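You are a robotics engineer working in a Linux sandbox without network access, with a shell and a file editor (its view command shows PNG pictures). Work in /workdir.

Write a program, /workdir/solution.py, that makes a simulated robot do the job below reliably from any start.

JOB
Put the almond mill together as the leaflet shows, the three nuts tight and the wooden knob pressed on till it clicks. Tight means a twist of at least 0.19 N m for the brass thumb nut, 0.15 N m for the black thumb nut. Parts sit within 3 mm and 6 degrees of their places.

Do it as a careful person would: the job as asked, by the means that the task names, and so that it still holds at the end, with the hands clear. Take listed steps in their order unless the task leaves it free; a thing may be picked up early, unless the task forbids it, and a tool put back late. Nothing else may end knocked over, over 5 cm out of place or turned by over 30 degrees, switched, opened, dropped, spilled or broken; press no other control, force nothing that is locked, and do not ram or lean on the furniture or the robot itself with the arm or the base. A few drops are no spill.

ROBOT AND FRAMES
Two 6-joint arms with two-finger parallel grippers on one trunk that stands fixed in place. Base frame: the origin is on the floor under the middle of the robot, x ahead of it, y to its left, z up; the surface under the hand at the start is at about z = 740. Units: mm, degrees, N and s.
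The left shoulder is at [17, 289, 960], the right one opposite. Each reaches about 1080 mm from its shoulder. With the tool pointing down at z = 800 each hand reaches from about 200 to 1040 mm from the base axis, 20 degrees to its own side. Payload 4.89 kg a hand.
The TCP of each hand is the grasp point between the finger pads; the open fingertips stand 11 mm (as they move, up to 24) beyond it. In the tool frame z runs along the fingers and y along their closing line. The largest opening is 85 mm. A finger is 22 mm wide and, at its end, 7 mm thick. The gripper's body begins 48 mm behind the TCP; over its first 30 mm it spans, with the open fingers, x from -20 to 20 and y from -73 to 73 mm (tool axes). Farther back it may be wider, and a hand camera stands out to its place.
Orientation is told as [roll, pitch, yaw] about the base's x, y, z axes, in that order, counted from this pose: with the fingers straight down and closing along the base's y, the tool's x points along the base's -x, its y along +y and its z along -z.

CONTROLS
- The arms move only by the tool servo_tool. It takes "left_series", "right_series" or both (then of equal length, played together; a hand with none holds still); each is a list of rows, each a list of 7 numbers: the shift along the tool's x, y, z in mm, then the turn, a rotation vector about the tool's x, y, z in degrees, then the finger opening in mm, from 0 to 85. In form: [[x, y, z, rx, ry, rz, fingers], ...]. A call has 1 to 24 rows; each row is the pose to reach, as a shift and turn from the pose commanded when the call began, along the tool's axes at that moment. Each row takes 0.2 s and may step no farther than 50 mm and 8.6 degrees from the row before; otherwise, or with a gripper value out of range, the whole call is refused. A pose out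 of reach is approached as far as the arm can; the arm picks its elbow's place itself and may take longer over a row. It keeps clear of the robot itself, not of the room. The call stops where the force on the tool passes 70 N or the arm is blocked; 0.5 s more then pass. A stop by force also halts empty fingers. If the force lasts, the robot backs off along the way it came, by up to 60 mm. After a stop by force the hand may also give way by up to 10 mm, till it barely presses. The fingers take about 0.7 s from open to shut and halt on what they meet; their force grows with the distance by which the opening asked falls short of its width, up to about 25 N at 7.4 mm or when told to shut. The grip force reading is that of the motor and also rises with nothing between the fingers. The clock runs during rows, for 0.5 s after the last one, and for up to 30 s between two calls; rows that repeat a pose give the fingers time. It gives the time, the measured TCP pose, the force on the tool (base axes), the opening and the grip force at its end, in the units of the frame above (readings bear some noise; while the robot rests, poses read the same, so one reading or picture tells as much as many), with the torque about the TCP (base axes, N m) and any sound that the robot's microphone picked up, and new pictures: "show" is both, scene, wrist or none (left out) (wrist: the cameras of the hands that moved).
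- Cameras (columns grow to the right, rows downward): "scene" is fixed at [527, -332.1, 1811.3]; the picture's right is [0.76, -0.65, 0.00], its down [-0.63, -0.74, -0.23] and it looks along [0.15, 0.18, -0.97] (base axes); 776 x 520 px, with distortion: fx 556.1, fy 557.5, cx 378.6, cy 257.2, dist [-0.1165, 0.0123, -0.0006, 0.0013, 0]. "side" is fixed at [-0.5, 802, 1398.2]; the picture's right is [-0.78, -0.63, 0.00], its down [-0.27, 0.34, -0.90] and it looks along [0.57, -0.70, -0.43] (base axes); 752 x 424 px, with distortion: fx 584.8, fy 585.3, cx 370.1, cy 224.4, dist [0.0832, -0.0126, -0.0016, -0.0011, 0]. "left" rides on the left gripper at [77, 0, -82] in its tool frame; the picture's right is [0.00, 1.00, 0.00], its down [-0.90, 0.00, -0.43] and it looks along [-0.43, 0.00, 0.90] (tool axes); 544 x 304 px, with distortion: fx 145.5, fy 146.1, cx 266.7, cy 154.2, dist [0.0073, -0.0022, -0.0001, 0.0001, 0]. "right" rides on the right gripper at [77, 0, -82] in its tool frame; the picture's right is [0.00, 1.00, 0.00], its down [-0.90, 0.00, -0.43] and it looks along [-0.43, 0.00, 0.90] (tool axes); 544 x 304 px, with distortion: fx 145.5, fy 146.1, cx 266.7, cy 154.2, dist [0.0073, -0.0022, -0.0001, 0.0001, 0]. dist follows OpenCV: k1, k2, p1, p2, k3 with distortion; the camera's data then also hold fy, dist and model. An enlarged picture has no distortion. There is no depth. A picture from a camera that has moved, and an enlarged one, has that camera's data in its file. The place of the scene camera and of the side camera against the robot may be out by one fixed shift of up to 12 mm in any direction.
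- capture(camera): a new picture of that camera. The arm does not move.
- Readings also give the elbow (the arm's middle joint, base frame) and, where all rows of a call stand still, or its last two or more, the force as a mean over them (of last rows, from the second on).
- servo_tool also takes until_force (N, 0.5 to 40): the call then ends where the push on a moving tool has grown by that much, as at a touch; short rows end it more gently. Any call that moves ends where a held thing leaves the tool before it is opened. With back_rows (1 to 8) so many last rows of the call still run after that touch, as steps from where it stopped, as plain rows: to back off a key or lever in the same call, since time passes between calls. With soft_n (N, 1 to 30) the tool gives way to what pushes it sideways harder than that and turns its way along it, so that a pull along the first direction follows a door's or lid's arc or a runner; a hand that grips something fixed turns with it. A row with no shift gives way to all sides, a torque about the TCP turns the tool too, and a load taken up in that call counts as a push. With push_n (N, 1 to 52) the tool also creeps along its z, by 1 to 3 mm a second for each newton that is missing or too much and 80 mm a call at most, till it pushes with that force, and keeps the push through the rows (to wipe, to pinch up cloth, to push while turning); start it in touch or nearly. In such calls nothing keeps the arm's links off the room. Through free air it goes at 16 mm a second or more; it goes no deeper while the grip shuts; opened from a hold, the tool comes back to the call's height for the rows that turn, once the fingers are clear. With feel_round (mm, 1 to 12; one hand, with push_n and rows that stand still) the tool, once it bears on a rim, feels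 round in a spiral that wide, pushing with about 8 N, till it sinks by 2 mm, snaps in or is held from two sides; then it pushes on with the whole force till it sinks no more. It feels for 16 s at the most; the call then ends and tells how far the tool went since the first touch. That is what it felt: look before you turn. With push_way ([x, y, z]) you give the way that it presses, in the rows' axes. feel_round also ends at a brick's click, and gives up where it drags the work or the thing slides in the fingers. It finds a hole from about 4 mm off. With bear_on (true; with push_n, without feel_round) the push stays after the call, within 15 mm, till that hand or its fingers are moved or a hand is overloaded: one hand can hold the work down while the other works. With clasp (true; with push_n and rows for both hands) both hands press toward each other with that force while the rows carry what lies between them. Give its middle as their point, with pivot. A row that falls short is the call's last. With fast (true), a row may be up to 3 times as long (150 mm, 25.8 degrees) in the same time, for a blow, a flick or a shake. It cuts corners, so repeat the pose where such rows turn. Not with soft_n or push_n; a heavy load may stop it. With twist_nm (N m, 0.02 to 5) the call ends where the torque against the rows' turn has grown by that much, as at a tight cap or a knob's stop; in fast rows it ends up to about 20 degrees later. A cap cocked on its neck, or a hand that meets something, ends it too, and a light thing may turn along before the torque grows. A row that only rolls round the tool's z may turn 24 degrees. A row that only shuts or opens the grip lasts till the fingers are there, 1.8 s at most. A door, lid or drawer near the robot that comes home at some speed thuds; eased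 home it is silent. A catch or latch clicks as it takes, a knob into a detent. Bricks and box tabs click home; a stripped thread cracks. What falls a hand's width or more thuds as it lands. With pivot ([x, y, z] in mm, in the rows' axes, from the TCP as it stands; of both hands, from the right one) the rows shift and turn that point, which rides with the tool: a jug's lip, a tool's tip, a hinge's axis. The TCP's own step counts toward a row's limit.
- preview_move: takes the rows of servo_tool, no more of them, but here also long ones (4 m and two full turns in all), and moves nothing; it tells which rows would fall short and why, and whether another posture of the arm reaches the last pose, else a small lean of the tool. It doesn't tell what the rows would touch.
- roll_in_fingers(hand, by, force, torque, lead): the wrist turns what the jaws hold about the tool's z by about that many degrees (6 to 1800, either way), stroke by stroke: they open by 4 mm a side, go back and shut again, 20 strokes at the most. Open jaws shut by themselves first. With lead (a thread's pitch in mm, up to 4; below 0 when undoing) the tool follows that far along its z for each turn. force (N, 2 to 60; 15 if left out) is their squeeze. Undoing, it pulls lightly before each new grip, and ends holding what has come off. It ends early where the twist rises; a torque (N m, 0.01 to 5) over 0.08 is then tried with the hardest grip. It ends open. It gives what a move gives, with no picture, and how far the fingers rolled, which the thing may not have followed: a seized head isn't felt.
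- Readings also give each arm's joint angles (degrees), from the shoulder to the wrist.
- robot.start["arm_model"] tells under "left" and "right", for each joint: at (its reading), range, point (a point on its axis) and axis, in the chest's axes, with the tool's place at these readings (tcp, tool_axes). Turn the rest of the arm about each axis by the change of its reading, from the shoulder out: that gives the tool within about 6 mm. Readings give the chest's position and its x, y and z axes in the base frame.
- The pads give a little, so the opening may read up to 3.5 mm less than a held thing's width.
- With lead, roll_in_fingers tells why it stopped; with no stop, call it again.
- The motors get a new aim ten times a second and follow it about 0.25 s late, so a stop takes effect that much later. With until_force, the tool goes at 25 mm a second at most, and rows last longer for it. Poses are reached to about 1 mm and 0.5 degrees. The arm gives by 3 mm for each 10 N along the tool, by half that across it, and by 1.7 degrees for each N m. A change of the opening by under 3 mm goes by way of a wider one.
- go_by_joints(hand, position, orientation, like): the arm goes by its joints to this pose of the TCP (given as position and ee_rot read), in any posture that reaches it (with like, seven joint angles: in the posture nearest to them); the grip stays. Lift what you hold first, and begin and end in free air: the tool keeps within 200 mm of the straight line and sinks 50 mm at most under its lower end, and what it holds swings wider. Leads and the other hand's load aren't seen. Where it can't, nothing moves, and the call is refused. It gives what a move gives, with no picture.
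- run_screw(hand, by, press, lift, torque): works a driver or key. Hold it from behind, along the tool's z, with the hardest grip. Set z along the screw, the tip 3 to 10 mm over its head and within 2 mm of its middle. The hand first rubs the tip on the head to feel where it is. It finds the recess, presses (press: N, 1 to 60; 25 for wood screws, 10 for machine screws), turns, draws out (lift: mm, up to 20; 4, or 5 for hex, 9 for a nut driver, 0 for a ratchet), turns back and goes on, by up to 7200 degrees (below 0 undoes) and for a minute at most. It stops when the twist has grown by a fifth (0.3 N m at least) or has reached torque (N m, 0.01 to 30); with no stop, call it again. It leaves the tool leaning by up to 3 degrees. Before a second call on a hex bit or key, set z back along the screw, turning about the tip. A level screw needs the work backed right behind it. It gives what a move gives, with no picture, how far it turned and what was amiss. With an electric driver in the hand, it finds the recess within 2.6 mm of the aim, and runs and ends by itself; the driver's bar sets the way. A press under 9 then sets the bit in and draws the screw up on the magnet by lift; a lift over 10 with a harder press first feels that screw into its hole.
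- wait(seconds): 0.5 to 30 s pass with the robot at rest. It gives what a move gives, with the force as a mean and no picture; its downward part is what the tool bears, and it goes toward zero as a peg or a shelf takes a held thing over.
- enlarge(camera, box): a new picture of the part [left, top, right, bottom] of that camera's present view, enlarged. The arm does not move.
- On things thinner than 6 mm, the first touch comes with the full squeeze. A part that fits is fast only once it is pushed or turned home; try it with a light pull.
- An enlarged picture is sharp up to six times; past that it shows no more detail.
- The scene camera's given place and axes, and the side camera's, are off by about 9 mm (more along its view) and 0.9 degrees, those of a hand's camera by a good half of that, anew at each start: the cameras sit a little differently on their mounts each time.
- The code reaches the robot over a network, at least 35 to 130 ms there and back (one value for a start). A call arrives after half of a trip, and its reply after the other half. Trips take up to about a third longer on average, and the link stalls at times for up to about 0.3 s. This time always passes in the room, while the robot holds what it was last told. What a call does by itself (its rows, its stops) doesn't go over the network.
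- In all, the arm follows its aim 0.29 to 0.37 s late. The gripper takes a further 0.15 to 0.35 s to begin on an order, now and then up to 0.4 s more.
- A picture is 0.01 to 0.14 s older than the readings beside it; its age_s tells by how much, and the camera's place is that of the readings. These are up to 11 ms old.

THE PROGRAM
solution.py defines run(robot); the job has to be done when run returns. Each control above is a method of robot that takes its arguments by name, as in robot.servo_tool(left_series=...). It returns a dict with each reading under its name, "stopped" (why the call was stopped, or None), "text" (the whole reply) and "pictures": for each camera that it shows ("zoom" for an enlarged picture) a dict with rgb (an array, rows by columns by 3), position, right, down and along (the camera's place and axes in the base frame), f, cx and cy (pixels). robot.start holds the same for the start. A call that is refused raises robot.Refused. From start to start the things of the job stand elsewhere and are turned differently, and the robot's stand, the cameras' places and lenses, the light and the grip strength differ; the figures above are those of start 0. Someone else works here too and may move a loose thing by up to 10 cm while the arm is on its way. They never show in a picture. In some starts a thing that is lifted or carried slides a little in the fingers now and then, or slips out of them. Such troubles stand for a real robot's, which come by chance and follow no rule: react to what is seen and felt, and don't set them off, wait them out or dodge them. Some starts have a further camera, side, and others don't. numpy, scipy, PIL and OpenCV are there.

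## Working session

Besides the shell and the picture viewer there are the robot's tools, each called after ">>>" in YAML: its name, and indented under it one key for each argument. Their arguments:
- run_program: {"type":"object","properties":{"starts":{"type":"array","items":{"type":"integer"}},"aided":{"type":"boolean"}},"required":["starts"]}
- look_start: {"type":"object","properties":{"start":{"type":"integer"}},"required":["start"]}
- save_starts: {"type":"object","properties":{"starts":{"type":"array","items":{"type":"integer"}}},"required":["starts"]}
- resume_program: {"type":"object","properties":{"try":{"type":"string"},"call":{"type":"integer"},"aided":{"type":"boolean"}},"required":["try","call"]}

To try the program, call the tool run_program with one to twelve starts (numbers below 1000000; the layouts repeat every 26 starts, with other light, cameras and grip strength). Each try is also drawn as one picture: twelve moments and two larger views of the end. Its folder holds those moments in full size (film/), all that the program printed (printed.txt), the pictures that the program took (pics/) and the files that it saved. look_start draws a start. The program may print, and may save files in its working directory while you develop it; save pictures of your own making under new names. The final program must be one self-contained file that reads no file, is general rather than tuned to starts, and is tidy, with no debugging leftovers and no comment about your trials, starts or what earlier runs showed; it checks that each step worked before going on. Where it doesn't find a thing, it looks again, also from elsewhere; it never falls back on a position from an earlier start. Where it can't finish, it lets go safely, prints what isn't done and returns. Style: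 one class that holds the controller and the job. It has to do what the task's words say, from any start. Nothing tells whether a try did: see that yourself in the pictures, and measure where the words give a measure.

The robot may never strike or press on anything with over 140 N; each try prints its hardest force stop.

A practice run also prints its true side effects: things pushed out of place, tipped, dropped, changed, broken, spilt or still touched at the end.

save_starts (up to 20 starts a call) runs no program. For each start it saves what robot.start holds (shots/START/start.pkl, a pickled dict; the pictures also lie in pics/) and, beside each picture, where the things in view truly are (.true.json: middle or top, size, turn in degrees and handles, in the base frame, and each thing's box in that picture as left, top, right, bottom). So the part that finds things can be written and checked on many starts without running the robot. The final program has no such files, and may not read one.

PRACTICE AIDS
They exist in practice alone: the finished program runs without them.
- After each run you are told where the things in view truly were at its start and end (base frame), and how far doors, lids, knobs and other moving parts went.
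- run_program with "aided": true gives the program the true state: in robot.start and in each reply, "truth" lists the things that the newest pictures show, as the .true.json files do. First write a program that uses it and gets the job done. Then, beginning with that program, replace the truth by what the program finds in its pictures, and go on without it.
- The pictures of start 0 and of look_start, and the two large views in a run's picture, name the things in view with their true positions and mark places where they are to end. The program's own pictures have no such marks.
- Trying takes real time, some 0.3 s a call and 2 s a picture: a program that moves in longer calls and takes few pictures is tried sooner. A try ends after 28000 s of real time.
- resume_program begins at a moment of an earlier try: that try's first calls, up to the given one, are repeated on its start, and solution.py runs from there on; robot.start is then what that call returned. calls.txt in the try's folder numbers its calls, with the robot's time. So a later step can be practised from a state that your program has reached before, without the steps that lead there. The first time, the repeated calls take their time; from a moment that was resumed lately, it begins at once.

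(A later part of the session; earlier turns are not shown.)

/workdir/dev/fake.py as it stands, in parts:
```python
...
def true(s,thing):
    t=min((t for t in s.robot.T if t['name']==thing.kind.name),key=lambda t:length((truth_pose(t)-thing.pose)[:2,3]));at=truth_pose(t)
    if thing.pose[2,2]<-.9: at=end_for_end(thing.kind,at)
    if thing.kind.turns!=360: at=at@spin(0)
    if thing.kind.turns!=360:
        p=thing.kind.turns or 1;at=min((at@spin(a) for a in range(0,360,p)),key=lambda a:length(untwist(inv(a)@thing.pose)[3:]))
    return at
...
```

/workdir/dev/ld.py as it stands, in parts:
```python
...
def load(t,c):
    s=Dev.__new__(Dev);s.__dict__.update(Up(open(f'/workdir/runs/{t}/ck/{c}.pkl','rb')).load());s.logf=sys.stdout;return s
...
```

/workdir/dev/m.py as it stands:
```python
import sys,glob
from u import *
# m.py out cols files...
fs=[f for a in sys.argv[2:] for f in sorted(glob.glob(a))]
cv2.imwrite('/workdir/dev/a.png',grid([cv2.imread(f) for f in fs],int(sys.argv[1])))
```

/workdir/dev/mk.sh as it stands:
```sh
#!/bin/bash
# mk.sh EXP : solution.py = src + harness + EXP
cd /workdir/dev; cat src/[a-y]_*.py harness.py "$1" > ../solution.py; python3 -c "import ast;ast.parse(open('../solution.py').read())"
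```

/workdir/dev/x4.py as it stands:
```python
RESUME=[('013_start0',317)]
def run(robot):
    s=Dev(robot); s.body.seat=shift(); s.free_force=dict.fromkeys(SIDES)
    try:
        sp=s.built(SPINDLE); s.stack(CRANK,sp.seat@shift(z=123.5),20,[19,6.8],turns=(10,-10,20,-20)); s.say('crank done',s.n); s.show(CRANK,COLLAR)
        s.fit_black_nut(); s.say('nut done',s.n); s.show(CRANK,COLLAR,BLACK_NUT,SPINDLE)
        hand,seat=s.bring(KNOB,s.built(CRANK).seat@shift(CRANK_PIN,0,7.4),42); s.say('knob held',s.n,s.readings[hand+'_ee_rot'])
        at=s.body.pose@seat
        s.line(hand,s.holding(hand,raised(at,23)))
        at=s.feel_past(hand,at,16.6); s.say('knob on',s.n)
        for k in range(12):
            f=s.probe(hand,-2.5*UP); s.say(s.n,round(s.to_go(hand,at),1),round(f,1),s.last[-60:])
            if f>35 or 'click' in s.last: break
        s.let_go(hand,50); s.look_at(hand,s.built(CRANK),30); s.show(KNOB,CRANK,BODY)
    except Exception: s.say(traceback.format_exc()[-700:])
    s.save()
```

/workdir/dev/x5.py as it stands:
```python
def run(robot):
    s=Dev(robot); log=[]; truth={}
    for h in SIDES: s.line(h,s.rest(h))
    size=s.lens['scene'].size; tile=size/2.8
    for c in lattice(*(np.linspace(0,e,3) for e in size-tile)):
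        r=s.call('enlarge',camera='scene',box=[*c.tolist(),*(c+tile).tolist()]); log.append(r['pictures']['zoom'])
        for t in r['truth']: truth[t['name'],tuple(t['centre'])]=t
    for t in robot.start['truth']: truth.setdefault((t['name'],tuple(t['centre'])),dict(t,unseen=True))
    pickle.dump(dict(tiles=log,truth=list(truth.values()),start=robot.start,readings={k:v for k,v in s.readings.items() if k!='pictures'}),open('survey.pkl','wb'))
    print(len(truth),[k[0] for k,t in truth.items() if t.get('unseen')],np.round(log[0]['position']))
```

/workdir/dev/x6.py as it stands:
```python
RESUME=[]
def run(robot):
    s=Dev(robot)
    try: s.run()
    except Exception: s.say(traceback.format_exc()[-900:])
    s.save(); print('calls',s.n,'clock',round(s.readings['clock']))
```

```bash
cd /workdir/dev && cat fake.py ld.py ed.py && ./mk.sh x6.py && echo built
```

```text
"kinematic fake robot for planner checks: fake.py N.."
import sys,pickle,json,time,os
os.makedirs(f'/tmp/fake{sys.argv[1]}',exist_ok=True);os.chdir(f'/tmp/fake{sys.argv[1]}')
exec(open('/workdir/solution.py').read())
class Fake:
    class Refused(Exception): pass
    def __init__(s,n):
        d=pickle.load(open(glob.glob(f'/workdir/runs/*_start{n}/survey.pkl')[0],'rb'));s.n=n
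        s.start=d['start'];s.st={k:v for k,v in s.start.items() if k not in('pictures','truth')};s.T=d['truth'];s.tiles=d['tiles'];s.k=0;s.st['text']='';s.st['stopped']=None;s.want=0;s.start.pop('truth')
    def enlarge(s,camera,box):
        s.k+=1;return dict(s.st,pictures={'zoom':s.tiles[(s.k-1)%9]})
    def wait(s,seconds): return dict(s.st)
    def servo_tool(s,**a):
        for h in SIDES:
            if h+'_series' in a:
                rows=a[h+'_series'];assert len(rows)<=24;prev=np.eye(4)
                for r in rows:
                    d=untwist(inv(prev)@twist(r));assert length(d[:3])<=50 and (length(d[3:])<=8.6 or length(d[3:5])<1e-6 and abs(d[5])<24),(d,);prev=twist(r)
                T=DBG.job.tool(h)@twist(rows[-1]);s.st[h+'_position']=T[:3,3].round(1).tolist();s.st[h+'_ee_rot']=Rotation.from_matrix((T@DOWN)[:3,:3]).as_euler('xyz',degrees=True).round(1).tolist()
                s.st[h+'_width']=rows[-1][6] or (DBG.job.load[h].gripped if DBG.job.load[h] else s.want);s.st['clock']+=.2*len(rows)+.6
        return dict(s.st)
_fp=find_parts
def find_parts(chart,wanted,built):
    f=f'/tmp/fp{DBG.job.robot.n}.pkl'
    if not os.path.exists(f): r=_fp(chart,wanted,built);Pk(open(f,'wb')).dump(r);return r
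    r=Up(open(f,'rb')).load()
    for q in r: strike_out(chart,q.kind.form,q.pose)
    return r
def true(s,thing):
    t=min((t for t in s.robot.T if t['name']==thing.kind.name),key=lambda t:length((truth_pose(t)-thing.pose)[:2,3]));at=truth_pose(t)
    if thing.pose[2,2]<-.9: at=end_for_end(thing.kind,at)
    if thing.kind.turns!=360: at=at@spin(0)
    if thing.kind.turns!=360:
        p=thing.kind.turns or 1;at=min((at@spin(a) for a in range(0,360,p)),key=lambda a:length(untwist(inv(a)@thing.pose)[3:]))
    return at
def fl(s,hand,thing):
    if thing.sighted is not None:
        at=true(s,thing);e=length((at-thing.pose)[:3,3]);s.errs.append(round(e));s.confirm(thing,at)
def fb(s):
    hand,tool=s.vantage(s.body.pose[:3,3],320);s.travel(hand,tool,85);s.body.sighted=s.body.pose;s.confirm(s.body,true(s,s.body));s.park(hand)
def cal(s,h):
    n=len(list(s.views_round_body(h)));s.calibrated.append(h)
    if n<4: print('views',h,n)
_co=MillJob.close_on
def co(s,hand,thing,tool,back,width):
    s.robot.want=width;_co(s,hand,thing,tool,back,width);s.picks.append(f"{thing.kind.name.split()[-1][:4]}:{hand[0]}{np.degrees(np.arccos(min(1,-tool[2,2]))):.0f}")
def ph(s,hand,at,back=UP): s.line(hand,s.holding(hand,at));s.heard='snap'
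def fc(s,hand,turn):
    c=s.built(CRANK);s.heard='snap';return c.pose@pose((14,0,0),pitch=0 if any(t.kind is BLACK_NUT for t in s.mill()) else 12)@shift(-14)
no=lambda *a:0
Dev.find_loose=fl;Dev.find_body=fb;Dev.calibrate=cal;Dev.close_on=co;Dev.press_home=ph;Dev.find_crank=fc
for k in 'check_hold find_mill look_at check_seated find_drawer tighten save'.split(): setattr(Dev,k,no)
Dev.stop_here=lambda s:s.failed
def wh(s): s.failed=True;Pk(open(f'/tmp/fail{s.robot.n}.pkl','wb')).dump({k:v for k,v in s.__dict__.items() if k not in('robot','logf')});return '/'.join(f.name for f in traceback.extract_tb(sys.exc_info()[2])[1:])
Dev.where=wh;Dev.failed=False
for n in map(int,sys.argv[1:]):
    Dev.picks=[];Dev.errs=[];t=time.time();print('==',n);run(Fake(n));print(f'{time.time()-t:.0f}s',' '.join(Dev.picks),Dev.errs,flush=True)
"load a checkpoint offline: s=load(try,call)"
import os,sys
exec(open('/workdir/solution.py').read())
def load(t,c):
    s=Dev.__new__(Dev);s.__dict__.update(Up(open(f'/workdir/runs/{t}/ck/{c}.pkl','rb')).load());s.logf=sys.stdout;return s
def picture(t,c):
    calls=[int(l.split()[0]) for l in open(f'/workdir/runs/{t}/calls.txt') if 'enlarge' in l and l.split()[0].isdigit()]
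    fs=sorted(glob.glob(f'/workdir/runs/{t}/pics/*_zoom.png'),key=lambda f:int(os.path.basename(f).split('_')[0]))
    f=fs[calls.index(c)-len(calls)];p=json.load(open(f[:-4]+'.json'));p['rgb']=cv2.imread(f)[...,::-1];return p
def replay(t,c):
    "state just after enlarge call c; its look() returns that picture"
    s=load(t,c-1);p=picture(t,c);s.n=c
    s.call=lambda *a,**k:dict(pictures={'zoom':p});s.hand=min(SIDES,key=lambda h:length((s.tool(h)@s.mount[h])[:3,3]-p['position']))
    s.view=s.look(s.hand,np.zeros((1,3)),0);s.p=p;return s
def tpose(s,kind,near=None):
    c=[truth_pose(t) for t in load(s.t,s.n).readings['truth'] if t['name']==kind.name];return c
def sub(path, old, new):
    s = open(path).read()
    assert s.count(old) == 1, (path, old, s.count(old))
    open(path, 'w').write(s.replace(old, new))
def between(path, start, end, new):
    s = open(path).read()
    a = s.index(start); b = s.index(end, a) if end else len(s)
    open(path, 'w').write(s[:a] + new + s[b:])
A,B,C,D,E,F,G=('/workdir/dev/src/'+n+'.py' for n in 'a_geo b_parts c_vision d_survey e_ctrl f_find g_job'.split());H='/workdir/dev/harness.py'
built
```

>>> run_program:
  starts: [0,1,4,12]
  aided: true

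```text
start 0: the program ran to its end; ended at 824 s after 710 calls; force stops 0; side effects: ml hopper is still touched; picture: runs/018_start0/film.png
truly, at the start (base frame, mm): mill body middle [743.0, -94.0, 821.0], turned -24.0 degrees; flour drawer middle [464.0, -58.0, 760.0], turned 51.0 degrees; bronze bush middle [797.0, 253.0, 748.0], turned 73.0 degrees; mill spindle middle [729.0, 118.0, 816.0], turned -83.0 degrees; grinding cone middle [613.0, 177.0, 751.0], turned -108.0 degrees; grinding ring middle [577.0, 51.0, 755.0], turned 11.0 degrees; mill hopper middle [715.0, -263.0, 766.0], turned 157.0 degrees; mill bridge middle [871.0, -442.0, 744.0], turned -18.0 degrees; bronze bush middle [863.0, 212.0, 748.0], turned 158.0 degrees; red collar middle [616.0, -473.0, 746.0], turned -64.0 degrees; mill crank middle [591.0, -291.0, 752.0], turned -138.0 degrees; brass thumb nut middle [663.0, -571.0, 747.0], turned 122.0 degrees; brass thumb nut middle [572.0, -65.0, 747.0], turned 179.0 degrees; black thumb nut middle [540.0, -379.0, 749.0], turned -25.0 degrees; wooden knob middle [677.0, -424.0, 759.0], turned 151.0 degrees; parts block middle [723.0, 167.0, 750.0], turned -83.0 degrees
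truly, at the end (base frame, mm): mill body middle [744.0, -94.0, 821.0], turned -24.0 degrees; flour drawer middle [737.0, -110.0, 768.0], turned -24.0 degrees; bronze bush middle [797.0, 253.0, 748.0], turned 73.0 degrees; mill spindle middle [743.0, -94.0, 861.0], turned -148.0 degrees; grinding cone middle [743.0, -94.0, 820.0], turned -57.0 degrees; grinding ring middle [743.0, -93.0, 811.0], turned 2.0 degrees; mill hopper middle [742.0, -93.0, 854.0], turned 105.0 degrees; mill bridge middle [871.0, -442.0, 744.0], turned -18.0 degrees; bronze bush middle [743.0, -94.0, 796.0], turned 119.0 degrees; red collar middle [616.0, -473.0, 746.0], turned -64.0 degrees; mill crank middle [591.0, -291.0, 752.0], turned -138.0 degrees; brass thumb nut middle [663.0, -571.0, 747.0], turned 122.0 degrees; brass thumb nut middle [572.0, -65.0, 747.0], turned 179.0 degrees; black thumb nut middle [540.0, -379.0, 749.0], turned -25.0 degrees; wooden knob middle [677.0, -424.0, 759.0], turned 151.0 degrees; leaflet middle [968.0, -133.0, 873.0], turned -89.0 degrees
survey ['mill body'] []
  slid mill hopper 40 [ 0.22 -0.23 -0.55 -0.    0.21 -0.  ] 0.74 0.94
  slid bronze bush 99 [-1.53  0.06  0.3  -0.    1.62 -0.  ] 0.48 0.92
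Trouble with the hopper: the mill hopper does not go on
  at 362 <lambda>/stack/lower_onto/feel_past
survey [] []
  slid mill hopper 386 [-0.38 -0.29 -0.36 -0.    0.19 -0.  ] 0.75 0.92
  slid mill hopper 489 [-0.31 -0.02  0.11  0.    1.99  0.  ] 0.47 0.91
  slid mill hopper 508 [-0.14 -0.06 -0.06  0.    1.68  0.  ] 0.61 0.84
Trouble with the hopper: the mill hopper does not go on
  at 542 <lambda>/stack/lower_onto/feel_past
survey [] []
  slid mill hopper 566 [ 0.02 -0.29 -0.21 -0.    0.19 -0.  ] 0.78 0.93
  slid mill hopper 649 [ 0.26  0.05  0.07 -0.   -1.82  0.  ] 0.64 0.93
  slid mill hopper 663 [ 0.3   0.06  0.01 -0.   -2.29  0.  ] 0.56 0.92
Trouble with the hopper: the mill hopper does not go on
  at 710 <lambda>/stack/lower_onto/feel_past
calls 710 clock 824

start 1: the program ran to its end; ended at 680 s after 483 calls; force stops 0; side effects: ml hopper is still touched; picture: runs/018_start1/film.png
truly, at the start (base frame, mm): mill body middle [655.0, -170.0, 821.0], turned -90.0 degrees; flour drawer middle [511.0, -51.0, 760.0], turned 120.0 degrees; bronze bush middle [690.0, 179.0, 748.0], turned -34.0 degrees; mill spindle middle [669.0, 1.0, 816.0], turned -115.0 degrees; grinding cone middle [787.0, 73.0, 751.0], turned -175.0 degrees; grinding ring middle [412.0, 72.0, 755.0], turned -133.0 degrees; mill hopper middle [659.0, -320.0, 766.0], turned -76.0 degrees; mill bridge middle [474.0, -350.0, 744.0], turned 49.0 degrees; bronze bush middle [769.0, -194.0, 748.0], turned 82.0 degrees; red collar middle [590.0, -557.0, 746.0], turned -4.0 degrees; mill crank middle [532.0, -201.0, 752.0], turned 38.0 degrees; brass thumb nut middle [739.0, -386.0, 747.0], turned 20.0 degrees; brass thumb nut middle [651.0, -505.0, 747.0], turned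 97.0 degrees; black thumb nut middle [561.0, 87.0, 749.0], turned 130.0 degrees; wooden knob middle [753.0, -540.0, 759.0], turned 87.0 degrees; parts block middle [690.0, 46.0, 750.0], turned -115.0 degrees
truly, at the end (base frame, mm): mill body middle [655.0, -170.0, 821.0], turned -90.0 degrees; flour drawer middle [639.0, -169.0, 768.0], turned -90.0 degrees; bronze bush middle [690.0, 179.0, 748.0], turned -34.0 degrees; mill spindle middle [655.0, -169.0, 861.0], turned -126.0 degrees; grinding cone middle [654.0, -170.0, 820.0], turned 54.0 degrees; grinding ring middle [655.0, -169.0, 811.0], turned 110.0 degrees; mill hopper middle [655.0, -168.0, 853.0], turned -90.0 degrees; mill bridge middle [474.0, -350.0, 744.0], turned 49.0 degrees; bronze bush middle [655.0, -170.0, 796.0], turned 113.0 degrees; red collar middle [590.0, -557.0, 746.0], turned -4.0 degrees; mill crank middle [381.0, -150.0, 752.0], turned 60.0 degrees; brass thumb nut middle [739.0, -386.0, 747.0], turned 20.0 degrees; brass thumb nut middle [651.0, -505.0, 747.0], turned 97.0 degrees; black thumb nut middle [561.0, 87.0, 749.0], turned 130.0 degrees; wooden knob middle [753.0, -540.0, 759.0], turned 87.0 degrees; parts block middle [690.0, 46.0, 750.0], turned -115.0 degrees
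survey ['mill body'] [(array([728., 329.]), array([24., 14., 46.]))]
  slid bronze bush 93 [-1.05 -0.05  0.65 -0.    0.83 -0.  ] 0.72 0.94
Trouble with the ring: the grinding ring left the fingers
  at 173 <lambda>/stack/lower_onto/bring/hold_over/travel/play/check_load
survey [] []
  slid grinding ring 190 [-0.39  0.03  0.95  0.    0.72  0.  ] 0.59 0.89
Trouble with the hopper: the mill hopper does not reach its seat
  at 273 <lambda>/stack/lower_onto/press_home
survey [] []
Trouble with the hopper: the mill hopper does not reach its seat
  at 311 <lambda>/stack/lower_onto/press_home
survey [] []
Trouble with the hopper: the mill hopper does not go on
  at 483 <lambda>/stack/lower_onto/feel_past
calls 483 clock 680

start 4: the program ran to its end; ended at 723 s after 549 calls; force stops 0; side effects: ml hopper is still touched; picture: runs/018_start4/film.png
truly, at the start (base frame, mm): mill body middle [676.0, -135.0, 821.0], turned -44.0 degrees; flour drawer middle [405.0, -19.0, 760.0], turned 133.0 degrees; bronze bush middle [584.0, 123.0, 748.0], turned -138.0 degrees; mill spindle middle [702.0, 44.0, 816.0], turned -109.0 degrees; grinding cone middle [652.0, 288.0, 751.0], turned -104.0 degrees; grinding ring middle [559.0, 218.0, 755.0], turned 7.0 degrees; mill hopper middle [470.0, -196.0, 766.0], turned 71.0 degrees; mill bridge middle [917.0, -321.0, 744.0], turned -10.0 degrees; bronze bush middle [503.0, -61.0, 748.0], turned 172.0 degrees; red collar middle [701.0, -285.0, 746.0], turned 141.0 degrees; mill crank middle [475.0, -386.0, 752.0], turned -71.0 degrees; brass thumb nut middle [577.0, -322.0, 747.0], turned 115.0 degrees; brass thumb nut middle [633.0, -454.0, 747.0], turned 132.0 degrees; black thumb nut middle [425.0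, 80.0, 749.0], turned -64.0 degrees; wooden knob middle [732.0, -383.0, 759.0], turned 178.0 degrees; parts block middle [718.0, 91.0, 750.0], turned -109.0 degrees
truly, at the end (base frame, mm): mill body middle [676.0, -135.0, 821.0], turned -44.0 degrees; flour drawer middle [664.0, -147.0, 768.0], turned -44.0 degrees; bronze bush middle [584.0, 123.0, 748.0], turned -138.0 degrees; mill spindle middle [677.0, -136.0, 861.0], turned -78.0 degrees; grinding cone middle [676.0, -136.0, 820.0], turned -169.0 degrees; grinding ring middle [676.0, -135.0, 811.0], turned -5.0 degrees; mill hopper middle [676.0, -133.0, 852.0], turned 75.0 degrees; mill bridge middle [917.0, -321.0, 744.0], turned -10.0 degrees; bronze bush middle [676.0, -136.0, 796.0], turned 157.0 degrees; red collar middle [701.0, -285.0, 746.0], turned 141.0 degrees; mill crank middle [475.0, -386.0, 752.0], turned -71.0 degrees; brass thumb nut middle [577.0, -322.0, 747.0], turned 115.0 degrees; brass thumb nut middle [633.0, -454.0, 747.0], turned 132.0 degrees; black thumb nut middle [425.0, 80.0, 749.0], turned -64.0 degrees; wooden knob middle [732.0, -383.0, 759.0], turned 178.0 degrees; leaflet middle [904.0, -19.0, 873.0], turned -93.0 degrees
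survey ['mill body'] []
  slid flour drawer 44 [ 0.94 -0.22  0.47  0.01 -1.87 -0.53] 0.49 0.84
  slid bronze bush 83 [-0.39  0.07 -0.3  -0.    1.51 -0.  ] 0.76 0.91
  slid grinding ring 158 [-1.12 -0.02 -0.18 -0.    0.08 -0.  ] 0.28 0.82
Trouble with the hopper: the mill hopper does not reach its seat
  at 204 <lambda>/stack/lower_onto/press_home
survey [] []
Trouble with the hopper: the mill hopper does not go on
  at 374 <lambda>/stack/lower_onto/feel_past
survey [] []
Trouble with the hopper: the mill hopper does not go on
  at 549 <lambda>/stack/lower_onto/feel_past
calls 549 clock 722

start 12: the program ran to its end; ended at 870 s after 653 calls; force stops 0; side effects: ml hopper is still touched; picture: runs/018_start12/film.png
truly, at the start (base frame, mm): mill body middle [773.0, -59.0, 821.0], turned -76.0 degrees; flour drawer middle [514.0, 39.0, 760.0], turned 63.0 degrees; bronze bush middle [699.0, 257.0, 748.0], turned -170.0 degrees; mill spindle middle [771.0, 109.0, 816.0], turned -99.0 degrees; grinding cone middle [660.0, 95.0, 751.0], turned 163.0 degrees; grinding ring middle [524.0, 241.0, 755.0], turned 107.0 degrees; mill hopper middle [815.0, -227.0, 766.0], turned 134.0 degrees; mill bridge middle [708.0, -252.0, 744.0], turned -95.0 degrees; bronze bush middle [610.0, 235.0, 748.0], turned -97.0 degrees; red collar middle [599.0, -340.0, 746.0], turned -48.0 degrees; mill crank middle [587.0, -201.0, 752.0], turned 88.0 degrees; brass thumb nut middle [492.0, -432.0, 747.0], turned -158.0 degrees; brass thumb nut middle [653.0, -405.0, 747.0], turned -114.0 degrees; black thumb nut middle [590.0, -64.0, 749.0], turned -90.0 degrees; wooden knob middle [862.0, -347.0, 759.0], turned 33.0 degrees; parts block middle [779.0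, 158.0, 750.0], turned -99.0 degrees
truly, at the end (base frame, mm): mill body middle [773.0, -59.0, 821.0], turned -76.0 degrees; flour drawer middle [757.0, -62.0, 768.0], turned -77.0 degrees; bronze bush middle [774.0, -59.0, 796.0], turned -149.0 degrees; mill spindle middle [774.0, -59.0, 861.0], turned -111.0 degrees; grinding cone middle [774.0, -59.0, 820.0], turned 159.0 degrees; grinding ring middle [773.0, -58.0, 811.0], turned 108.0 degrees; mill hopper middle [772.0, -56.0, 852.0], turned 44.0 degrees; mill bridge middle [708.0, -252.0, 744.0], turned -95.0 degrees; bronze bush middle [610.0, 235.0, 748.0], turned -97.0 degrees; red collar middle [599.0, -340.0, 746.0], turned -48.0 degrees; mill crank middle [587.0, -201.0, 752.0], turned 88.0 degrees; brass thumb nut middle [492.0, -432.0, 747.0], turned -158.0 degrees; brass thumb nut middle [653.0, -405.0, 747.0], turned -114.0 degrees; black thumb nut middle [590.0, -64.0, 749.0], turned -90.0 degrees; wooden knob middle [862.0, -347.0, 759.0], turned 33.0 degrees; leaflet middle [983.0, -55.0, 873.0], turned -90.0 degrees
survey ['mill body'] []
Trouble with the drawer: the flour drawer met something
  at 51 fit_drawer/slide_drawer_in/advance
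survey [] []
  slid bronze bush 114 [-0.34  0.13 -0.08 -0.    1.09 -0.  ] 0.65 0.83
  slid grinding cone 159 [ 1.    0.01 -2.82 -0.01  2.62 -0.01] 0.45 0.72
Trouble with the cone: the grinding cone met something
  at 173 cone/stack/lower_onto/feel_past/advance
survey [] []
  slid grinding cone 197 [-0.08  0.02 -1.11 -0.01  2.97 -0.01] 0.54 0.7
Trouble with the hopper: the mill hopper does not go on
  at 442 <lambda>/stack/lower_onto/feel_past
survey [] []
Trouble with the hopper: the mill hopper does not reach its seat
  at 479 <lambda>/stack/lower_onto/press_home
survey [] []
Trouble with the hopper: the mill hopper does not go on
  at 653 <lambda>/stack/lower_onto/feel_past
calls 653 clock 870
```

```bash
cd /workdir; grep -n "done\|caught\|seen\|hold \|  drawer" runs/018_start1/log.txt | cut -c1-220 | head -60
```

```text
69:done finding the parts 33 81
79:  fit 40.1 take/check_hold sup 0.94 n 162 [-0.36 -0.01 -0.06 -0.3  -0.1 ] -> [ 501.83 -223.31  774.14] 37.5
80:  fit 40.2 take/check_hold sup 0.95 n 162 [ 0.12 -0.04 -0.26  0.05 -0.08] -> [ 501.34 -223.72  775.08] 37.5
81:  hold mill crank [-0.36 -0.02 -0.06 -0.   -0.3   0.1 ] 0.94 [ 0.12 -0.05 -0.95 -0.    0.05  0.08] 0.95 T[ 0.15 -0.32 -0.12] yaw -1 tilt 0
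84:  fit 42.1 put_down/check_hold sup 0.81 n 162 [ 0.09 -0.    0.01 -0.04 -0.07] -> [ 360.35 -183.72  785.8 ] 59.9
85:  fit 42.2 put_down/check_hold sup 0.85 n 162 [-0.34 -0.02  0.26  0.15 -0.06] -> [ 360.19 -184.03  786.28] 59.9
86:  hold mill crank [ 0.09 -0.01  0.01 -0.   -0.04  0.07] 0.81 [ 0.35 -0.03 -0.44 -0.    0.15  0.06] 0.85 T[-0.43 -1.34  0.18] yaw 0 tilt 0
101:  fit 54.1 take/check_hold sup 0.67 n 392 [-0.34  0.02  0.11  0.11 -0.32] -> [535.4  -36.22 775.84] -150.0
102:  fit 54.2 take/check_hold sup 0.72 n 392 [ 0.04  0.1  -0.22 -0.4  -0.36] -> [535.86 -35.87 775.61] -150.1
103:  hold flour drawer [-0.34  0.1   0.11 -0.    0.11  0.32] 0.67 [-0.66  0.18  0.46 -0.   -0.4   0.36] 0.72 T[-0.49 -0.37  0.02] yaw -0 tilt 0
110:  fit 58.1 hold_over/check_hold sup 0.75 n 394 [-0.08 -0.02  0.04  0.24  0.67] -> [ 518.87 -170.    805.79] 0.6
111:  fit 58.2 hold_over/check_hold sup 0.76 n 394 [-0.04 -0.02  0.02  0.46 -0.73] -> [ 519.02 -170.    805.76] 0.7
112:  hold flour drawer [-0.08 -0.19  0.04 -0.    0.24 -0.67] 0.75 [-0.05 -0.21  0.02 -0.    0.46 -0.77] 0.76 T[0.67 0.02 0.11] yaw 0 tilt 1
131:  drawer [-32.28   0.25  -0.01  -0.02  -0.61  -0.03] 0.6774193548387096
147:  drawer [ 1.22  0.15  0.01 -0.02  0.03  0.04] 0.631578947368421
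148:done the drawer 85 160
159:  fit 93.1 take/check_hold sup 0.72 n 78 [-0.22 -0.03 -0.01  0.02  0.  ] -> [ 769.63 -194.22  774.11] -0.1
160:  fit 93.2 take/check_hold sup 0.94 n 78 [-0.36 -0.05 -0.05  0.83  0.  ] -> [ 769.94 -194.16  773.45] -0.1
161:  hold bronze bush [-0.22 -0.03 -0.01  0.    0.02 -0.  ] 0.72 [-1.05 -0.05  0.65 -0.    0.83 -0.  ] 0.94 T[-0.42  0.24 -0.1 ] yaw 0 tilt 0
168:  fit 96.1 hold_over/check_hold sup 0.86 n 78 [-0.01  0.   -0.01  0.06 -0.  ] -> [ 656.24 -171.23  820.28] 29.8
169:  fit 96.2 hold_over/check_hold sup 0.87 n 78 [-0.22 -0.01 -0.23  1.54 -0.  ] -> [ 656.13 -171.34  820.53] 29.8
170:  hold bronze bush [-0.01  0.   -0.01  0.    0.06  0.  ] 0.86 [ 0.48 -0.01 -0.25  0.   -0.46  0.  ] 0.87 T[-0.26 -0.79  0.73] yaw 0 tilt 1
186:  seen bronze bush [ 0.15  0.23 -0.25 -0.01  0.26 -0.  ] 0.94 83 T[ 0.05 -0.07  0.29] yaw 0 tilt 0
187:done the lower bush 109 193
197:  fit 117.1 take/check_hold sup 0.77 n 209 [ 0.07 -0.02  0.01 -0.02  1.25] -> [668.86   0.37 780.19] 65.5
198:  fit 117.2 take/check_hold sup 0.82 n 209 [ 0.31 -0.09  0.14 -0.18  1.2 ] -> [669.32   1.14 775.94] 65.4
199:  hold mill spindle [ 0.07 -0.02  0.01  0.01 -0.02 -1.25] 0.77 [-4.6  -0.1   4.28 -0.01  1.82 -1.2 ] 0.82 T[ 0.14 -0.41 -0.2 ] yaw 1 tilt 0
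205:  fit 120.1 hold_over/check_hold sup 0.75 n 224 [ 0.04 -0.02  0.02 -0.05  0.41] -> [ 655.53 -167.85  828.07] 55.4
206:  fit 120.2 hold_over/check_hold sup 0.77 n 224 [ 0.39 -0.04  0.02 -0.21  0.23] -> [ 656.05 -167.2   823.96] 55.2
207:  hold mill spindle [ 0.04 -0.02  0.02  0.   -0.05 -0.41] 0.75 [-4.52 -0.04  4.16 -0.    1.79 -0.23] 0.77 T[-0.48 -0.11 -0.09] yaw -1 tilt 1
221:  seen mill spindle [ 0.3   0.09  0.02 -0.05 -0.16 -1.07] 0.86 264 T[ 0.29 -0.05  0.29] yaw -2 tilt 0
222:done the spindle 131 226
234:  fit 140.1 take/check_hold sup 0.70 n 87 [-0.11 -0.03 -0.04  0.12 -0.01] -> [786.96  72.89 775.06] 4.7
235:  fit 140.2 take/check_hold sup 0.71 n 87 [ 0.44 -0.05 -0.59  0.22 -0.01] -> [787.01  72.87 774.86] 4.7
236:  hold grinding cone [-0.11 -0.03 -0.04 -0.01  0.12  0.01] 0.7 [-0.26 -0.06  0.11 -0.01  0.22  0.01] 0.71 T[ 0.03 -0.83 -0.08] yaw 0 tilt 0
243:  fit 144.1 hold_over/check_hold sup 0.63 n 87 [-0.04 -0.01 -0.03  0.03  0.11] -> [ 655.98 -170.51  957.79] -126.4
244:  fit 144.2 hold_over/check_hold sup 0.67 n 87 [ 0.33 -0.01 -0.36  0.13  0.04] -> [ 655.91 -170.51  957.32] -126.5
245:  hold grinding cone [-0.04  0.01 -0.03  0.08  0.03 -0.08] 0.63 [-0.37 -0.    0.34  0.03  0.13 -0.03] 0.67 T[ 0.05 -0.5   0.2 ] yaw 1 tilt 0
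269:  seen grinding cone [-0.61 -0.75 -0.01  0.03  0.04  4.9 ] 0.58 64 T[-0.48  0.92  0.09] yaw 0 tilt 0
270:done the cone 165 282
280:  fit 172.1 take/check_hold sup 0.92 n 158 [-0.51 -0.    0.05  0.3   0.  ] -> [413.05  72.02 774.67] 0.1
281:  fit 172.2 take/check_hold sup 0.92 n 158 [ 0.42  0.04 -0.23 -0.2  -0.  ] -> [413.21  72.16 774.06] 0.1
282:  hold grinding ring [-0.51 -0.    0.05 -0.    0.3  -0.  ] 0.92 [-0.99  0.04  1.15  0.    1.8   0.  ] 0.92 T[ 0.14  0.09 -0.38] yaw -0 tilt 0
305:  fit 190.1 take/check_hold sup 0.59 n 66 [-0.11  0.01  0.05 -0.1  -0.  ] -> [411.55  80.49 801.03] 88.3
306:  fit 190.2 take/check_hold sup 0.89 n 66 [ 0.29  0.03 -0.45  0.72 -0.  ] -> [411.77  80.2  800.57] -43.6
307:  hold grinding ring [-0.11  0.01  0.05  0.   -0.1   0.  ] 0.59 [-0.39  0.03  0.95  0.    0.72  0.  ] 0.89 T[ -9.61  11.57 -32.18] yaw -0 tilt 90
315:  fit 194.1 hold_over/check_hold sup 0.85 n 66 [ 0.04  0.    0.01 -0.03 -0.  ] -> [ 654.48 -169.36  957.48] -0.3
316:  fit 194.2 hold_over/check_hold sup 0.88 n 66 [ 0.62 -0.02 -0.72  1.51  0.  ] -> [ 654.77 -169.38  957.68] -0.3
317:  hold grinding ring [ 0.04  0.    0.01  0.   -0.03  0.  ] 0.85 [-0.06 -0.02 -0.01 -0.   -0.49 -0.  ] 0.88 T[-0.48  0.36 -0.51] yaw 0 tilt 1
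331:  seen grinding ring [-1.2  -0.25 -0.03  0.01 -0.05  0.  ] 0.67 48 T[-0.11 -0.27  0.29] yaw 0 tilt 0
332:done the ring 205 351
343:  fit 213.1 take/check_hold sup 0.88 n 241 [-0.2  -0.04  0.12  0.23  0.  ] -> [ 659.   -320.65  774.33] 0.1
344:  fit 213.2 take/check_hold sup 0.88 n 241 [-0.25 -0.08  0.2   0.23  0.  ] -> [ 659.07 -320.69  774.26] 0.1
345:  hold mill hopper [-0.2  -0.04  0.12 -0.    0.23 -0.  ] 0.88 [-0.25 -0.08  0.2  -0.    0.23 -0.  ] 0.88 T[-0.06  0.62 -0.45] yaw -0 tilt 0
351:  fit 216.1 hold_over/check_hold sup 0.86 n 240 [-0.05 -0.02  0.02  0.05 -0.  ] -> [ 654.88 -169.79  958.11] 43.6
352:  fit 216.2 hold_over/check_hold sup 0.86 n 240 [-0.06 -0.04  0.03  0.06 -0.  ] -> [ 654.9 -169.8  958.1] 43.6
353:  hold mill hopper [-0.05 -0.02  0.02  0.    0.05  0.  ] 0.86 [-0.06 -0.04  0.03  0.    0.06  0.  ] 0.86 T[ 0.13 -0.23 -1.13] yaw 0 tilt 0
363:  caught mill hopper 225 7.5 [0. 0. 0. 0. 0. 0.] 9.7 [-0.4 -0.1  8.4] T[-1.96  0.46  6.29] yaw -0 tilt 4
366:  fit 227.1 feel_past/check_hold sup 0.34 n 218 [-0.05 -0.    0.03  0.11  0.  ] -> [ 654.11 -170.32  830.09] 45.2
367:  fit 227.2 feel_past/check_hold sup 0.39 n 218 [-0.27  0.02 -0.04  0.13 -0.  ] -> [ 651.16 -173.27  832.39] 45.2
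```

```bash
cd /workdir; awk '$1>=228 && $1<=274' runs/018_start1/log.txt | grep -v "^  " | cut -c1-230 | tail -32; grep -n "HOPPER" dev/x3.py dev/x4.py dev/x5.py dev/src_v1/*.py | cut -c1-220
```

```text
243 t399 <lambda>/stack/lower_onto/feel_past/check_hold/look enlarge    
244 t400 <lambda>/stack/lower_onto/feel_past/aim   R [655.3, -170.1, 893.6] [-0.1, -0.9, 45.2] F[0.6, -0.5, -0.2] T[-0.01, -0.01, 0.0] w73.5  
245 t401 <lambda>/stack/lower_onto/feel_past/aim   R [655.3, -169.9, 890.3] [-0.2, -0.9, 45.2] F[0.2, -0.8, -0.1] T[-0.02, 0.0, -0.02] w73.5  
246 t402 <lambda>/stack/lower_onto/feel_past/probe   R [655.4, -169.6, 889.8] [-0.5, -0.8, 45.1] F[-1.1, 0.3, 8.3] T[-0.21, 0.04, -0.02] w73.5  
247 t403 <lambda>/stack/lower_onto/feel_past   R [655.4, -169.6, 892.5] [-0.2, -0.9, 45.2] F[0.6, -1.2, -0.7] T[0.02, 0.02, -0.02] w73.5  
248 t403 <lambda>/stack/lower_onto/feel_past/check_hold/look enlarge    
249 t405 <lambda>/stack/lower_onto/feel_past/aim   R [654.0, -169.9, 893.4] [0.1, -0.5, 44.7] F[-0.6, -0.3, 0.0] T[0.0, -0.01, 0.03] w73.5  
250 t406 <lambda>/stack/lower_onto/feel_past/aim   R [654.2, -169.8, 890.1] [0.1, -0.5, 44.7] F[0.2, -0.9, -1.4] T[0.03, 0.0, -0.01] w73.5  
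251 t407 <lambda>/stack/lower_onto/feel_past/probe   R [654.3, -169.6, 889.9] [-0.1, -0.5, 44.7] F[-1.7, -0.7, 6.1] T[-0.12, 0.01, 0.01] w73.5  
252 t408 <lambda>/stack/lower_onto/feel_past   R [654.5, -169.7, 892.5] [0.1, -0.5, 44.7] F[-0.3, -0.1, -0.9] T[-0.02, 0.0, 0.0] w73.5  
253 t408 <lambda>/stack/lower_onto/feel_past/check_hold/look enlarge    
254 t410 <lambda>/stack/lower_onto/feel_past/aim   R [655.2, -169.5, 893.2] [-0.2, -0.9, 45.2] F[-0.3, -0.8, -1.1] T[-0.03, -0.01, 0.03] w73.5  
255 t410 <lambda>/stack/lower_onto/feel_past/aim   R [656.2, -168.4, 891.2] [-0.2, -0.9, 45.2] F[0.3, 0.4, -2.3] T[0.0, 0.0, -0.04] w73.5  
256 t411 <lambda>/stack/lower_onto/feel_past/aim   R [655.6, -169.4, 891.4] [-0.2, -0.9, 45.2] F[0.4, -0.1, -1.6] T[-0.04, 0.04, -0.01] w73.5  
257 t412 <lambda>/stack/lower_onto/feel_past/aim   R [655.4, -169.3, 890.4] [-0.2, -0.9, 45.2] F[-0.4, -0.1, -0.9] T[-0.03, -0.01, 0.04] w73.5  
258 t414 <lambda>/stack/lower_onto/feel_past/probe   R [655.1, -168.6, 889.7] [-0.6, -0.8, 45.1] F[-1.6, 0.4, 7.9] T[-0.18, 0.0, -0.01] w73.5  
259 t415 <lambda>/stack/lower_onto/feel_past   R [655.2, -168.9, 892.3] [-0.2, -0.9, 45.2] F[0.0, -0.3, -1.2] T[0.03, 0.0, 0.03] w73.5  
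260 t415 <lambda>/stack/lower_onto/feel_past/check_hold/look enlarge    
261 t416 <lambda>/stack/lower_onto/feel_past/aim   R [654.2, -170.0, 893.3] [-0.2, -0.9, 45.2] F[-0.4, 0.8, 0.3] T[-0.01, -0.01, -0.01] w73.5  
262 t417 <lambda>/stack/lower_onto/feel_past/aim   R [654.3, -169.8, 891.0] [-0.2, -0.9, 45.2] F[-0.7, 0.4, -0.2] T[-0.02, -0.02, -0.03] w73.5  
263 t418 <lambda>/stack/lower_onto/feel_past/aim   R [654.4, -170.7, 891.5] [-0.2, -0.9, 45.2] F[0.3, 0.5, -1.6] T[0.01, -0.01, 0.0] w73.5  
264 t419 <lambda>/stack/lower_onto/feel_past/aim   R [655.4, -170.6, 890.2] [-0.2, -0.9, 45.2] F[0.0, -0.2, -1.2] T[0.04, -0.02, -0.01] w73.5  
265 t420 <lambda>/stack/lower_onto/feel_past/aim   R [654.3, -170.8, 892.1] [-0.2, -0.9, 45.2] F[0.1, 0.9, -0.9] T[-0.01, 0.0, 0.01] w73.5  
266 t422 <lambda>/stack/lower_onto/feel_past/probe   R [654.5, -170.7, 890.0] [-0.2, -0.8, 45.2] F[2.0, -0.2, 6.0] T[-0.16, -0.18, 0.01] w73.5  
267 t423 <lambda>/stack/lower_onto/feel_past   R [654.0, -170.7, 892.9] [0.3, -0.7, 45.1] F[-0.6, 0.1, -0.9] T[0.01, -0.03, -0.01] w73.5  
268 t423 <lambda>/stack/lower_onto/feel_past/check_hold/look enlarge    
269 t424 <lambda>/stack/lower_onto/feel_past/aim   R [655.5, -170.3, 893.2] [0.0, -1.1, 45.2] F[-0.8, -0.1, -1.5] T[-0.01, -0.01, 0.02] w73.5  
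270 t425 <lambda>/stack/lower_onto/feel_past/aim   R [655.5, -170.5, 890.2] [0.0, -1.1, 45.2] F[1.2, 0.8, -0.8] T[-0.01, -0.01, -0.01] w73.5  
271 t427 <lambda>/stack/lower_onto/feel_past/probe   R [656.1, -171.8, 888.0] [-0.5, -1.2, 45.2] F[1.9, -1.8, 2.1] T[-0.18, -0.16, 0.0] w73.5  
272 t428 <lambda>/stack/lower_onto/feel_past/probe   R [656.1, -171.4, 884.5] [-0.6, -1.1, 45.1] F[3.6, -3.3, 1.1] T[-0.16, -0.2, -0.01] w73.5  
273 t430 <lambda>/stack/lower_onto/press_home/probe   R [656.2, -171.3, 884.3] [-0.5, -1.2, 45.1] F[2.6, -1.9, 9.0] T[-0.19, -0.1, -0.01] w73.5  
274 t436 withdraw/back_out/touch  {'until_force': 10} R [655.3, -170.4, 1014.6] [0.0, -1.1, 45.2] F[-0.4, -0.2, -0.6] T[-0.03, 0.02, 0.02] w73.5  
dev/src_v1/b_parts.py:56:HOPPER = part("mill hopper", [lathe((29.8, 0), (29.8, 28), (38.3, 53))],
dev/src_v1/b_parts.py:76:KIT = [BODY, BLOCK, DRAWER, BUSH, BUSH, SPINDLE, CONE, RING, HOPPER, BRIDGE, BRASS_NUT, BRASS_NUT, COLLAR, CRANK,
```

```bash
cd /workdir; grep -n -i "hopper" dev/src_v1/g_job.py dev/src_v1/*job*.py dev/src_v0/*.py dev/x*.py | cut -c1-200; grep -h -i "hopper" runs/01[0-4]_start0/log.txt | cut -c1-200 | head -20; grep -n "caught\|hold " runs/018_start4/log.txt | grep hopper | cut -c1-200 | head -24
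```

```text
dev/src_v0/b_parts.py:43:HOPPER = part("mill hopper", [lathe((29.8, 0), (29.8, 28), (38.3, 53))],
dev/x1.py:36:        simple(s,HOPPER,shift(z=77.5),115,[7.5])
mill hopper left tool [0.1, -14.9, -24.0] call 123
   T mill hopper [-0.61  0.36 77.95] yaw -150 tilt 0
312:  hold mill hopper [ 0.01  0.   -0.28 -0.   -0.43  0.  ] 0.8 [ 0.34 -0.05 -0.99  0.    0.14  0.  ] 0.9 T[-0.26 -0.01  0.05] yaw -0 tilt 0
320:  hold mill hopper [ 0.07  0.01 -0.16 -0.    0.12  0.  ] 0.83 [ 0.3  -0.05 -0.73  0.    0.67 -0.  ] 0.89 T[-0.69 -0.1  -0.42] yaw -0 tilt 0
338:  hold mill hopper [ 0.22 -0.01 -0.32 -0.   -0.25  0.  ] 0.96 [ 0.31 -0.03 -0.52 -0.   -0.15  0.  ] 0.95 T[ 0.1   0.21 -1.29] yaw -0 tilt 0
365:  hold mill hopper [-0.48 -0.01 -0.28  0.   -0.01  0.  ] 0.91 [-0.42 -0.03 -0.46  0.    0.13  0.  ] 0.9 T[ 0.41  0.39 -0.3 ] yaw -0 tilt 0
373:  hold mill hopper [ 0.06 -0.02 -0.13  0.    0.13  0.  ] 0.9 [ 0.08 -0.04 -0.2   0.    0.19  0.  ] 0.9 T[-0.47 -0.5  -0.98] yaw 0 tilt 0
384:  caught mill hopper 241 7.5 [0. 0. 0. 0. 0. 0.] 5.5 [ 0.1 -0.4  4.6] T[0.83 0.13 4.11] yaw 0 tilt 0
389:  hold mill hopper [-0.04 -0.02 -0.06 -0.    0.13 -0.  ] 0.87 [-0.02 -0.03 -0.1  -0.    0.16 -0.  ] 0.87 T[-0.27 -0.31 -0.9 ] yaw 0 tilt 0
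398:  caught mill hopper 251 7.5 [-0.72  0.54  0.    0.    0.    0.  ] 5.4 [-0.5 -0.4  6. ] T[-1.17  0.13  4.11] yaw 0 tilt 1
403:  hold mill hopper [ 0.04 -0.01 -0.02  0.   -0.03  0.  ] 0.89 [ 0.05 -0.01 -0.04  0.   -0.03  0.  ] 0.89 T[ 0.1   0.64 -0.87] yaw 0 tilt 0
410:  caught mill hopper 259 7.5 [ 0.72 -0.54  0.    0.    0.    0.  ] 5.6 [-0.9  0.3  7.7] T[ 0.83 -0.87  4.11] yaw 0 tilt 1
415:  hold mill hopper [-0.06 -0.02  0.01 -0.    0.47 -0.  ] 0.89 [-0.08 -0.03  0.03 -0.    0.52 -0.  ] 0.88 T[ 0.01 -0.05 -1.09] yaw 0 tilt 0
422:  caught mill hopper 267 7.5 [-0.83 -0.35  0.    0.    0.    0.  ] 5.6 [-0.9 -0.6  6.5] T[-0.17 -0.87  4.11] yaw 0 tilt 1
427:  hold mill hopper [ 0.   -0.01 -0.02  0.   -0.    0.  ] 0.93 [-0.02 -0.02  0.01  0.   -0.01  0.  ] 0.93 T[-0.27 -0.57 -0.98] yaw 0 tilt 0
435:  caught mill hopper 276 7.5 [ 0.83  0.35 -0.    0.    0.    0.  ] 5.4 [-1.3 -0.7  4.3] T[0.83 0.13 4.11] yaw 0 tilt 1
440:  hold mill hopper [-0.06 -0.02  0.01 -0.    0.48 -0.  ] 0.88 [-0.02 -0.05 -0.08 -0.    0.56 -0.  ] 0.88 T[ 0.02 -0.32 -1.4 ] yaw 0 tilt 1
449:  caught mill hopper 286 7.5 [-0.11 -0.89  0.    0.    0.    0.  ] 5.6 [-1.8  0.2  6.1] T[ 0.83 -0.87  4.11] yaw 0 tilt 0
454:  hold mill hopper [-0.04 -0.01 -0.01 -0.    0.18 -0.  ] 0.89 [-0.07 -0.03  0.03 -0.    0.21 -0.  ] 0.89 T[ 0.34 -0.03 -1.09] yaw 0 tilt 0
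463:  caught mill hopper 296 7.5 [-1.1  -0.78  0.    0.    0.    0.  ] 5.5 [-0.6  0.3  7. ] T[-1.17 -0.87  4.11] yaw 0 tilt 1
468:  hold mill hopper [-0.32 -0.    0.03  0.    0.41  0.  ] 0.39 [ 1.07 -0.01 -4.07  0.    1.65  0.  ] 0.45 T[ 0.7  -1.71 -3.1 ] yaw 0 tilt 3
477:  caught mill hopper 306 7.5 [0.11 0.89 0.   0.   0.   0.  ] 5.2 [-1.2  0.5  5.8] T[-0.17  0.13  2.11] yaw 0 tilt 3
482:  hold mill hopper [-0.06 -0.    0.02  0.    0.15  0.  ] 0.4 [ 0.17  0.02 -1.83  0.   -1.46  0.  ] 0.44 T[ 0.69 -0.8  -2.98] yaw 0 tilt 3
490:  caught mill hopper 315 7.5 [-1.44  1.08  0.    0.    0.    0.  ] 5.4 [-0.1  0.3  6.8] T[-0.17  0.13  2.11] yaw 0 tilt 3
495:  hold mill hopper [-0.03 -0.    0.01  0.    0.04  0.  ] 0.4 [ 1.09 -0.   -3.2  -0.   -0.23 -0.  ] 0.43 T[ 0.18 -1.29 -3.06] yaw 0 tilt 3
502:  caught mill hopper 323 7.5 [ 1.44 -1.08  0.    0.    0.    0.  ] 9.7 [-0.9  0.1  7.6] T[ 1.83 -2.87  7.11] yaw 0 tilt 3
```

```bash
cd /workdir/dev; python3 m.py 2 ../runs/018_start1/fit/216_1.jpg ../runs/018_start1/fit/227_1.jpg ../runs/018_start1/fit/213_1.jpg ../runs/018_start1/fit/205_3.jpg; ls ../runs/018_start1/fit | grep "^20[45]"; python3 -c "
import json,glob
for t in json.load(open(glob.glob('/workdir/shots/1/pics/*scene.true.json')[0])):
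    if isinstance(t,dict) and ('hopper' in t['name'] or 'ring' in t['name']): print(t)
"
```

```text
205_1.jpg
205_2.jpg
```

```bash
cd /workdir/dev; python3 m.py 2 ../runs/018_start1/fit/216_1.jpg ../runs/018_start1/fit/227_1.jpg ../runs/018_start1/fit/213_1.jpg ../runs/018_start1/fit/205_2.jpg; ls ../runs | tr '\n' ' '; grep -l -i "mill hopper left tool" ../runs/*/log.txt; sed -n '/mill hopper left tool/,/T mill hopper/p' $(grep -l -i "mill hopper left tool" ../runs/*/log.txt | head -1) | cut -c1-190 | tail -22; grep -n "caught" ../runs/018_start0/log.txt | head -8 | cut -c1-150;  grep -n "caught" ../runs/018_start12/log.txt | head -8 | cut -c1-150; grep -n "caught" ../runs/018_start4/log.txt | head -3 | cut -c1-150
```

```text
002_start0 003_start0 004_start0 005_start0 005_start10 005_start16 005_start17 005_start5 005_start7 006_start0 007_start0 008_start0 009_start0 010_start0 011_start0 012_start0 013_start0 014_start0 015_start0 015_start1 015_start2 015_start3 015_start4 015_start5 015_start6 015_start7 015_start8 015_start9 016_start10 016_start11 016_start12 016_start13 016_start14 016_start15 016_start16 016_start17 016_start18 016_start19 017_start0 017_start1 017_start12 017_start4 018_start0 018_start1 018_start12 018_start4 ../runs/008_start0/log.txt
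../runs/010_start0/log.txt
mill hopper left tool [0.0, -15.7, -24.0]
115 t227 simple   L [738.8, -93.2, 1005.5] [0.0, -15.7, -23.5] F[-0.5, -0.1, -1.1] T[0.01, -0.03, -0.01] w76.5  
[  1.39   0.6  126.48   0.05   0.09   0.12]
116 t228 simple   L [740.9, -92.2, 997.6] [0.1, -15.3, -23.5] F[0.2, -0.8, -1.1] T[0.03, 0.0, -0.02] w76.5  
[ -0.5   -0.46 118.56  -0.23  -0.21   0.14]
117 t234 simple/touch  {'until_force': 6} L [740.7, -92.6, 878.6] [0.1, -15.8, -24.0] F[0.5, -0.7, 2.9] T[0.04, 0.04, 0.0] w76.5  
  after touch [-0.7   0.21 -0.41  0.02  0.23 -0.36] [ 0.5 -0.7  2.9]
   T mill hopper [-0.47  0.65 76.99] yaw -150 tilt 0
122:  caught flour drawer 66 83.3 [0. 0. 0. 0. 0. 0.] 83.3 [-4.4 -7.8  4.9] T[-33.   -75.69  -0.5 ] yaw -1 tilt 0
355:  caught mill hopper 220 7.5 [0. 0. 0. 0. 0. 0.] 5.3 [ 0.1 -0.5  7.5] T[ 0.6  -0.46  4.2 ] yaw -0 tilt 1
369:  caught mill hopper 230 7.5 [-0.72  0.54  0.    0.    0.    0.  ] 5.4 [ 0.4 -0.6  6.2] T[0.6  0.54 4.2 ] yaw -0 tilt 1
383:  caught mill hopper 240 7.5 [ 0.72 -0.54  0.    0.    0.    0.  ] 5.4 [ 1.5 -0.4  8. ] T[0.6  0.54 4.2 ] yaw -0 tilt 1
397:  caught mill hopper 250 7.5 [ 1.69 -0.8   0.    0.    0.    0.  ] 5.5 [-0.5  0.1  7.5] T[ 1.6  -0.46  4.2 ] yaw -0 tilt 1
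411:  caught mill hopper 260 7.5 [-0.83 -0.35  0.    0.    0.    0.  ] 5.2 [-0.3  0.2  6.8] T[-0.4   0.54  4.2 ] yaw -0 tilt 1
425:  caught mill hopper 270 7.5 [ 0.83  0.35 -0.    0.    0.    0.  ] 5.4 [-0.4  0.1  8.1] T[0.6  0.54 4.2 ] yaw -0 tilt 1
435:  caught mill hopper 276 7.5 [-0.11 -0.89  0.    0.    0.    0.  ] 5.3 [ 0.3 -0.3  4.3] T[-0.4  -0.46  4.2 ] yaw -0 tilt 1
344:  caught grinding cone 218 18 [0. 0. 0. 0. 0. 0.] 17.3 [0.5 0.  6.7] T[ 0.74 -0.08 16.22] yaw 6 tilt 2
354:  caught grinding cone 224 18 [0. 0. 0. 0. 0. 5.] 17.1 [-2.3  0.2  6.6] T[ 0.74  0.92 16.22] yaw 11 tilt 3
367:  caught grinding cone 233 18 [-1.    0.09  0.    0.    0.    5.  ] 17.0 [-2.   1.1  5.4] T[ 0.74 -0.08 16.22] yaw 10 tilt 2
380:  caught grinding cone 242 18 [-1.87  0.57  0.    0.    0.    5.  ] 16.9 [ 0.7 -0.6  4.8] T[ 0.74  0.92 16.22] yaw 11 tilt 2
471:  caught mill hopper 301 7.5 [0. 0. 0. 0. 0. 0.] 5.3 [-0.1 -0.2  5.7] T[-0.18  1.06  4.42] yaw -0 tilt 1
485:  caught mill hopper 311 7.5 [-0.72  0.54  0.    0.    0.    0.  ] 5.3 [ 0.6 -0.6  5.3] T[-1.18  1.06  4.42] yaw -0 tilt 1
499:  caught mill hopper 321 7.5 [ 0.72 -0.54  0.    0.    0.    0.  ] 5.0 [-1.7  0.6  5.4] T[0.82 0.06 5.42] yaw -0 tilt 0
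513:  caught mill hopper 331 7.5 [-0.22 -0.21  0.    0.    0.    0.  ] 5.2 [-0.3 -0.7  5. ] T[-0.18  1.06  4.42] yaw -0 tilt 1
280:  caught grinding ring 170 5 [0. 0. 0. 0. 0. 0.] 4.2 [2.9 0.  4.4] T[-0.22 -0.58  3.11] yaw -0 tilt 0
384:  caught mill hopper 241 7.5 [0. 0. 0. 0. 0. 0.] 5.5 [ 0.1 -0.4  4.6] T[0.83 0.13 4.11] yaw 0 tilt 0
398:  caught mill hopper 251 7.5 [-0.72  0.54  0.    0.    0.    0.  ] 5.4 [-0.5 -0.4  6. ] T[-1.17  0.13  4.11] yaw 0 tilt 1
```

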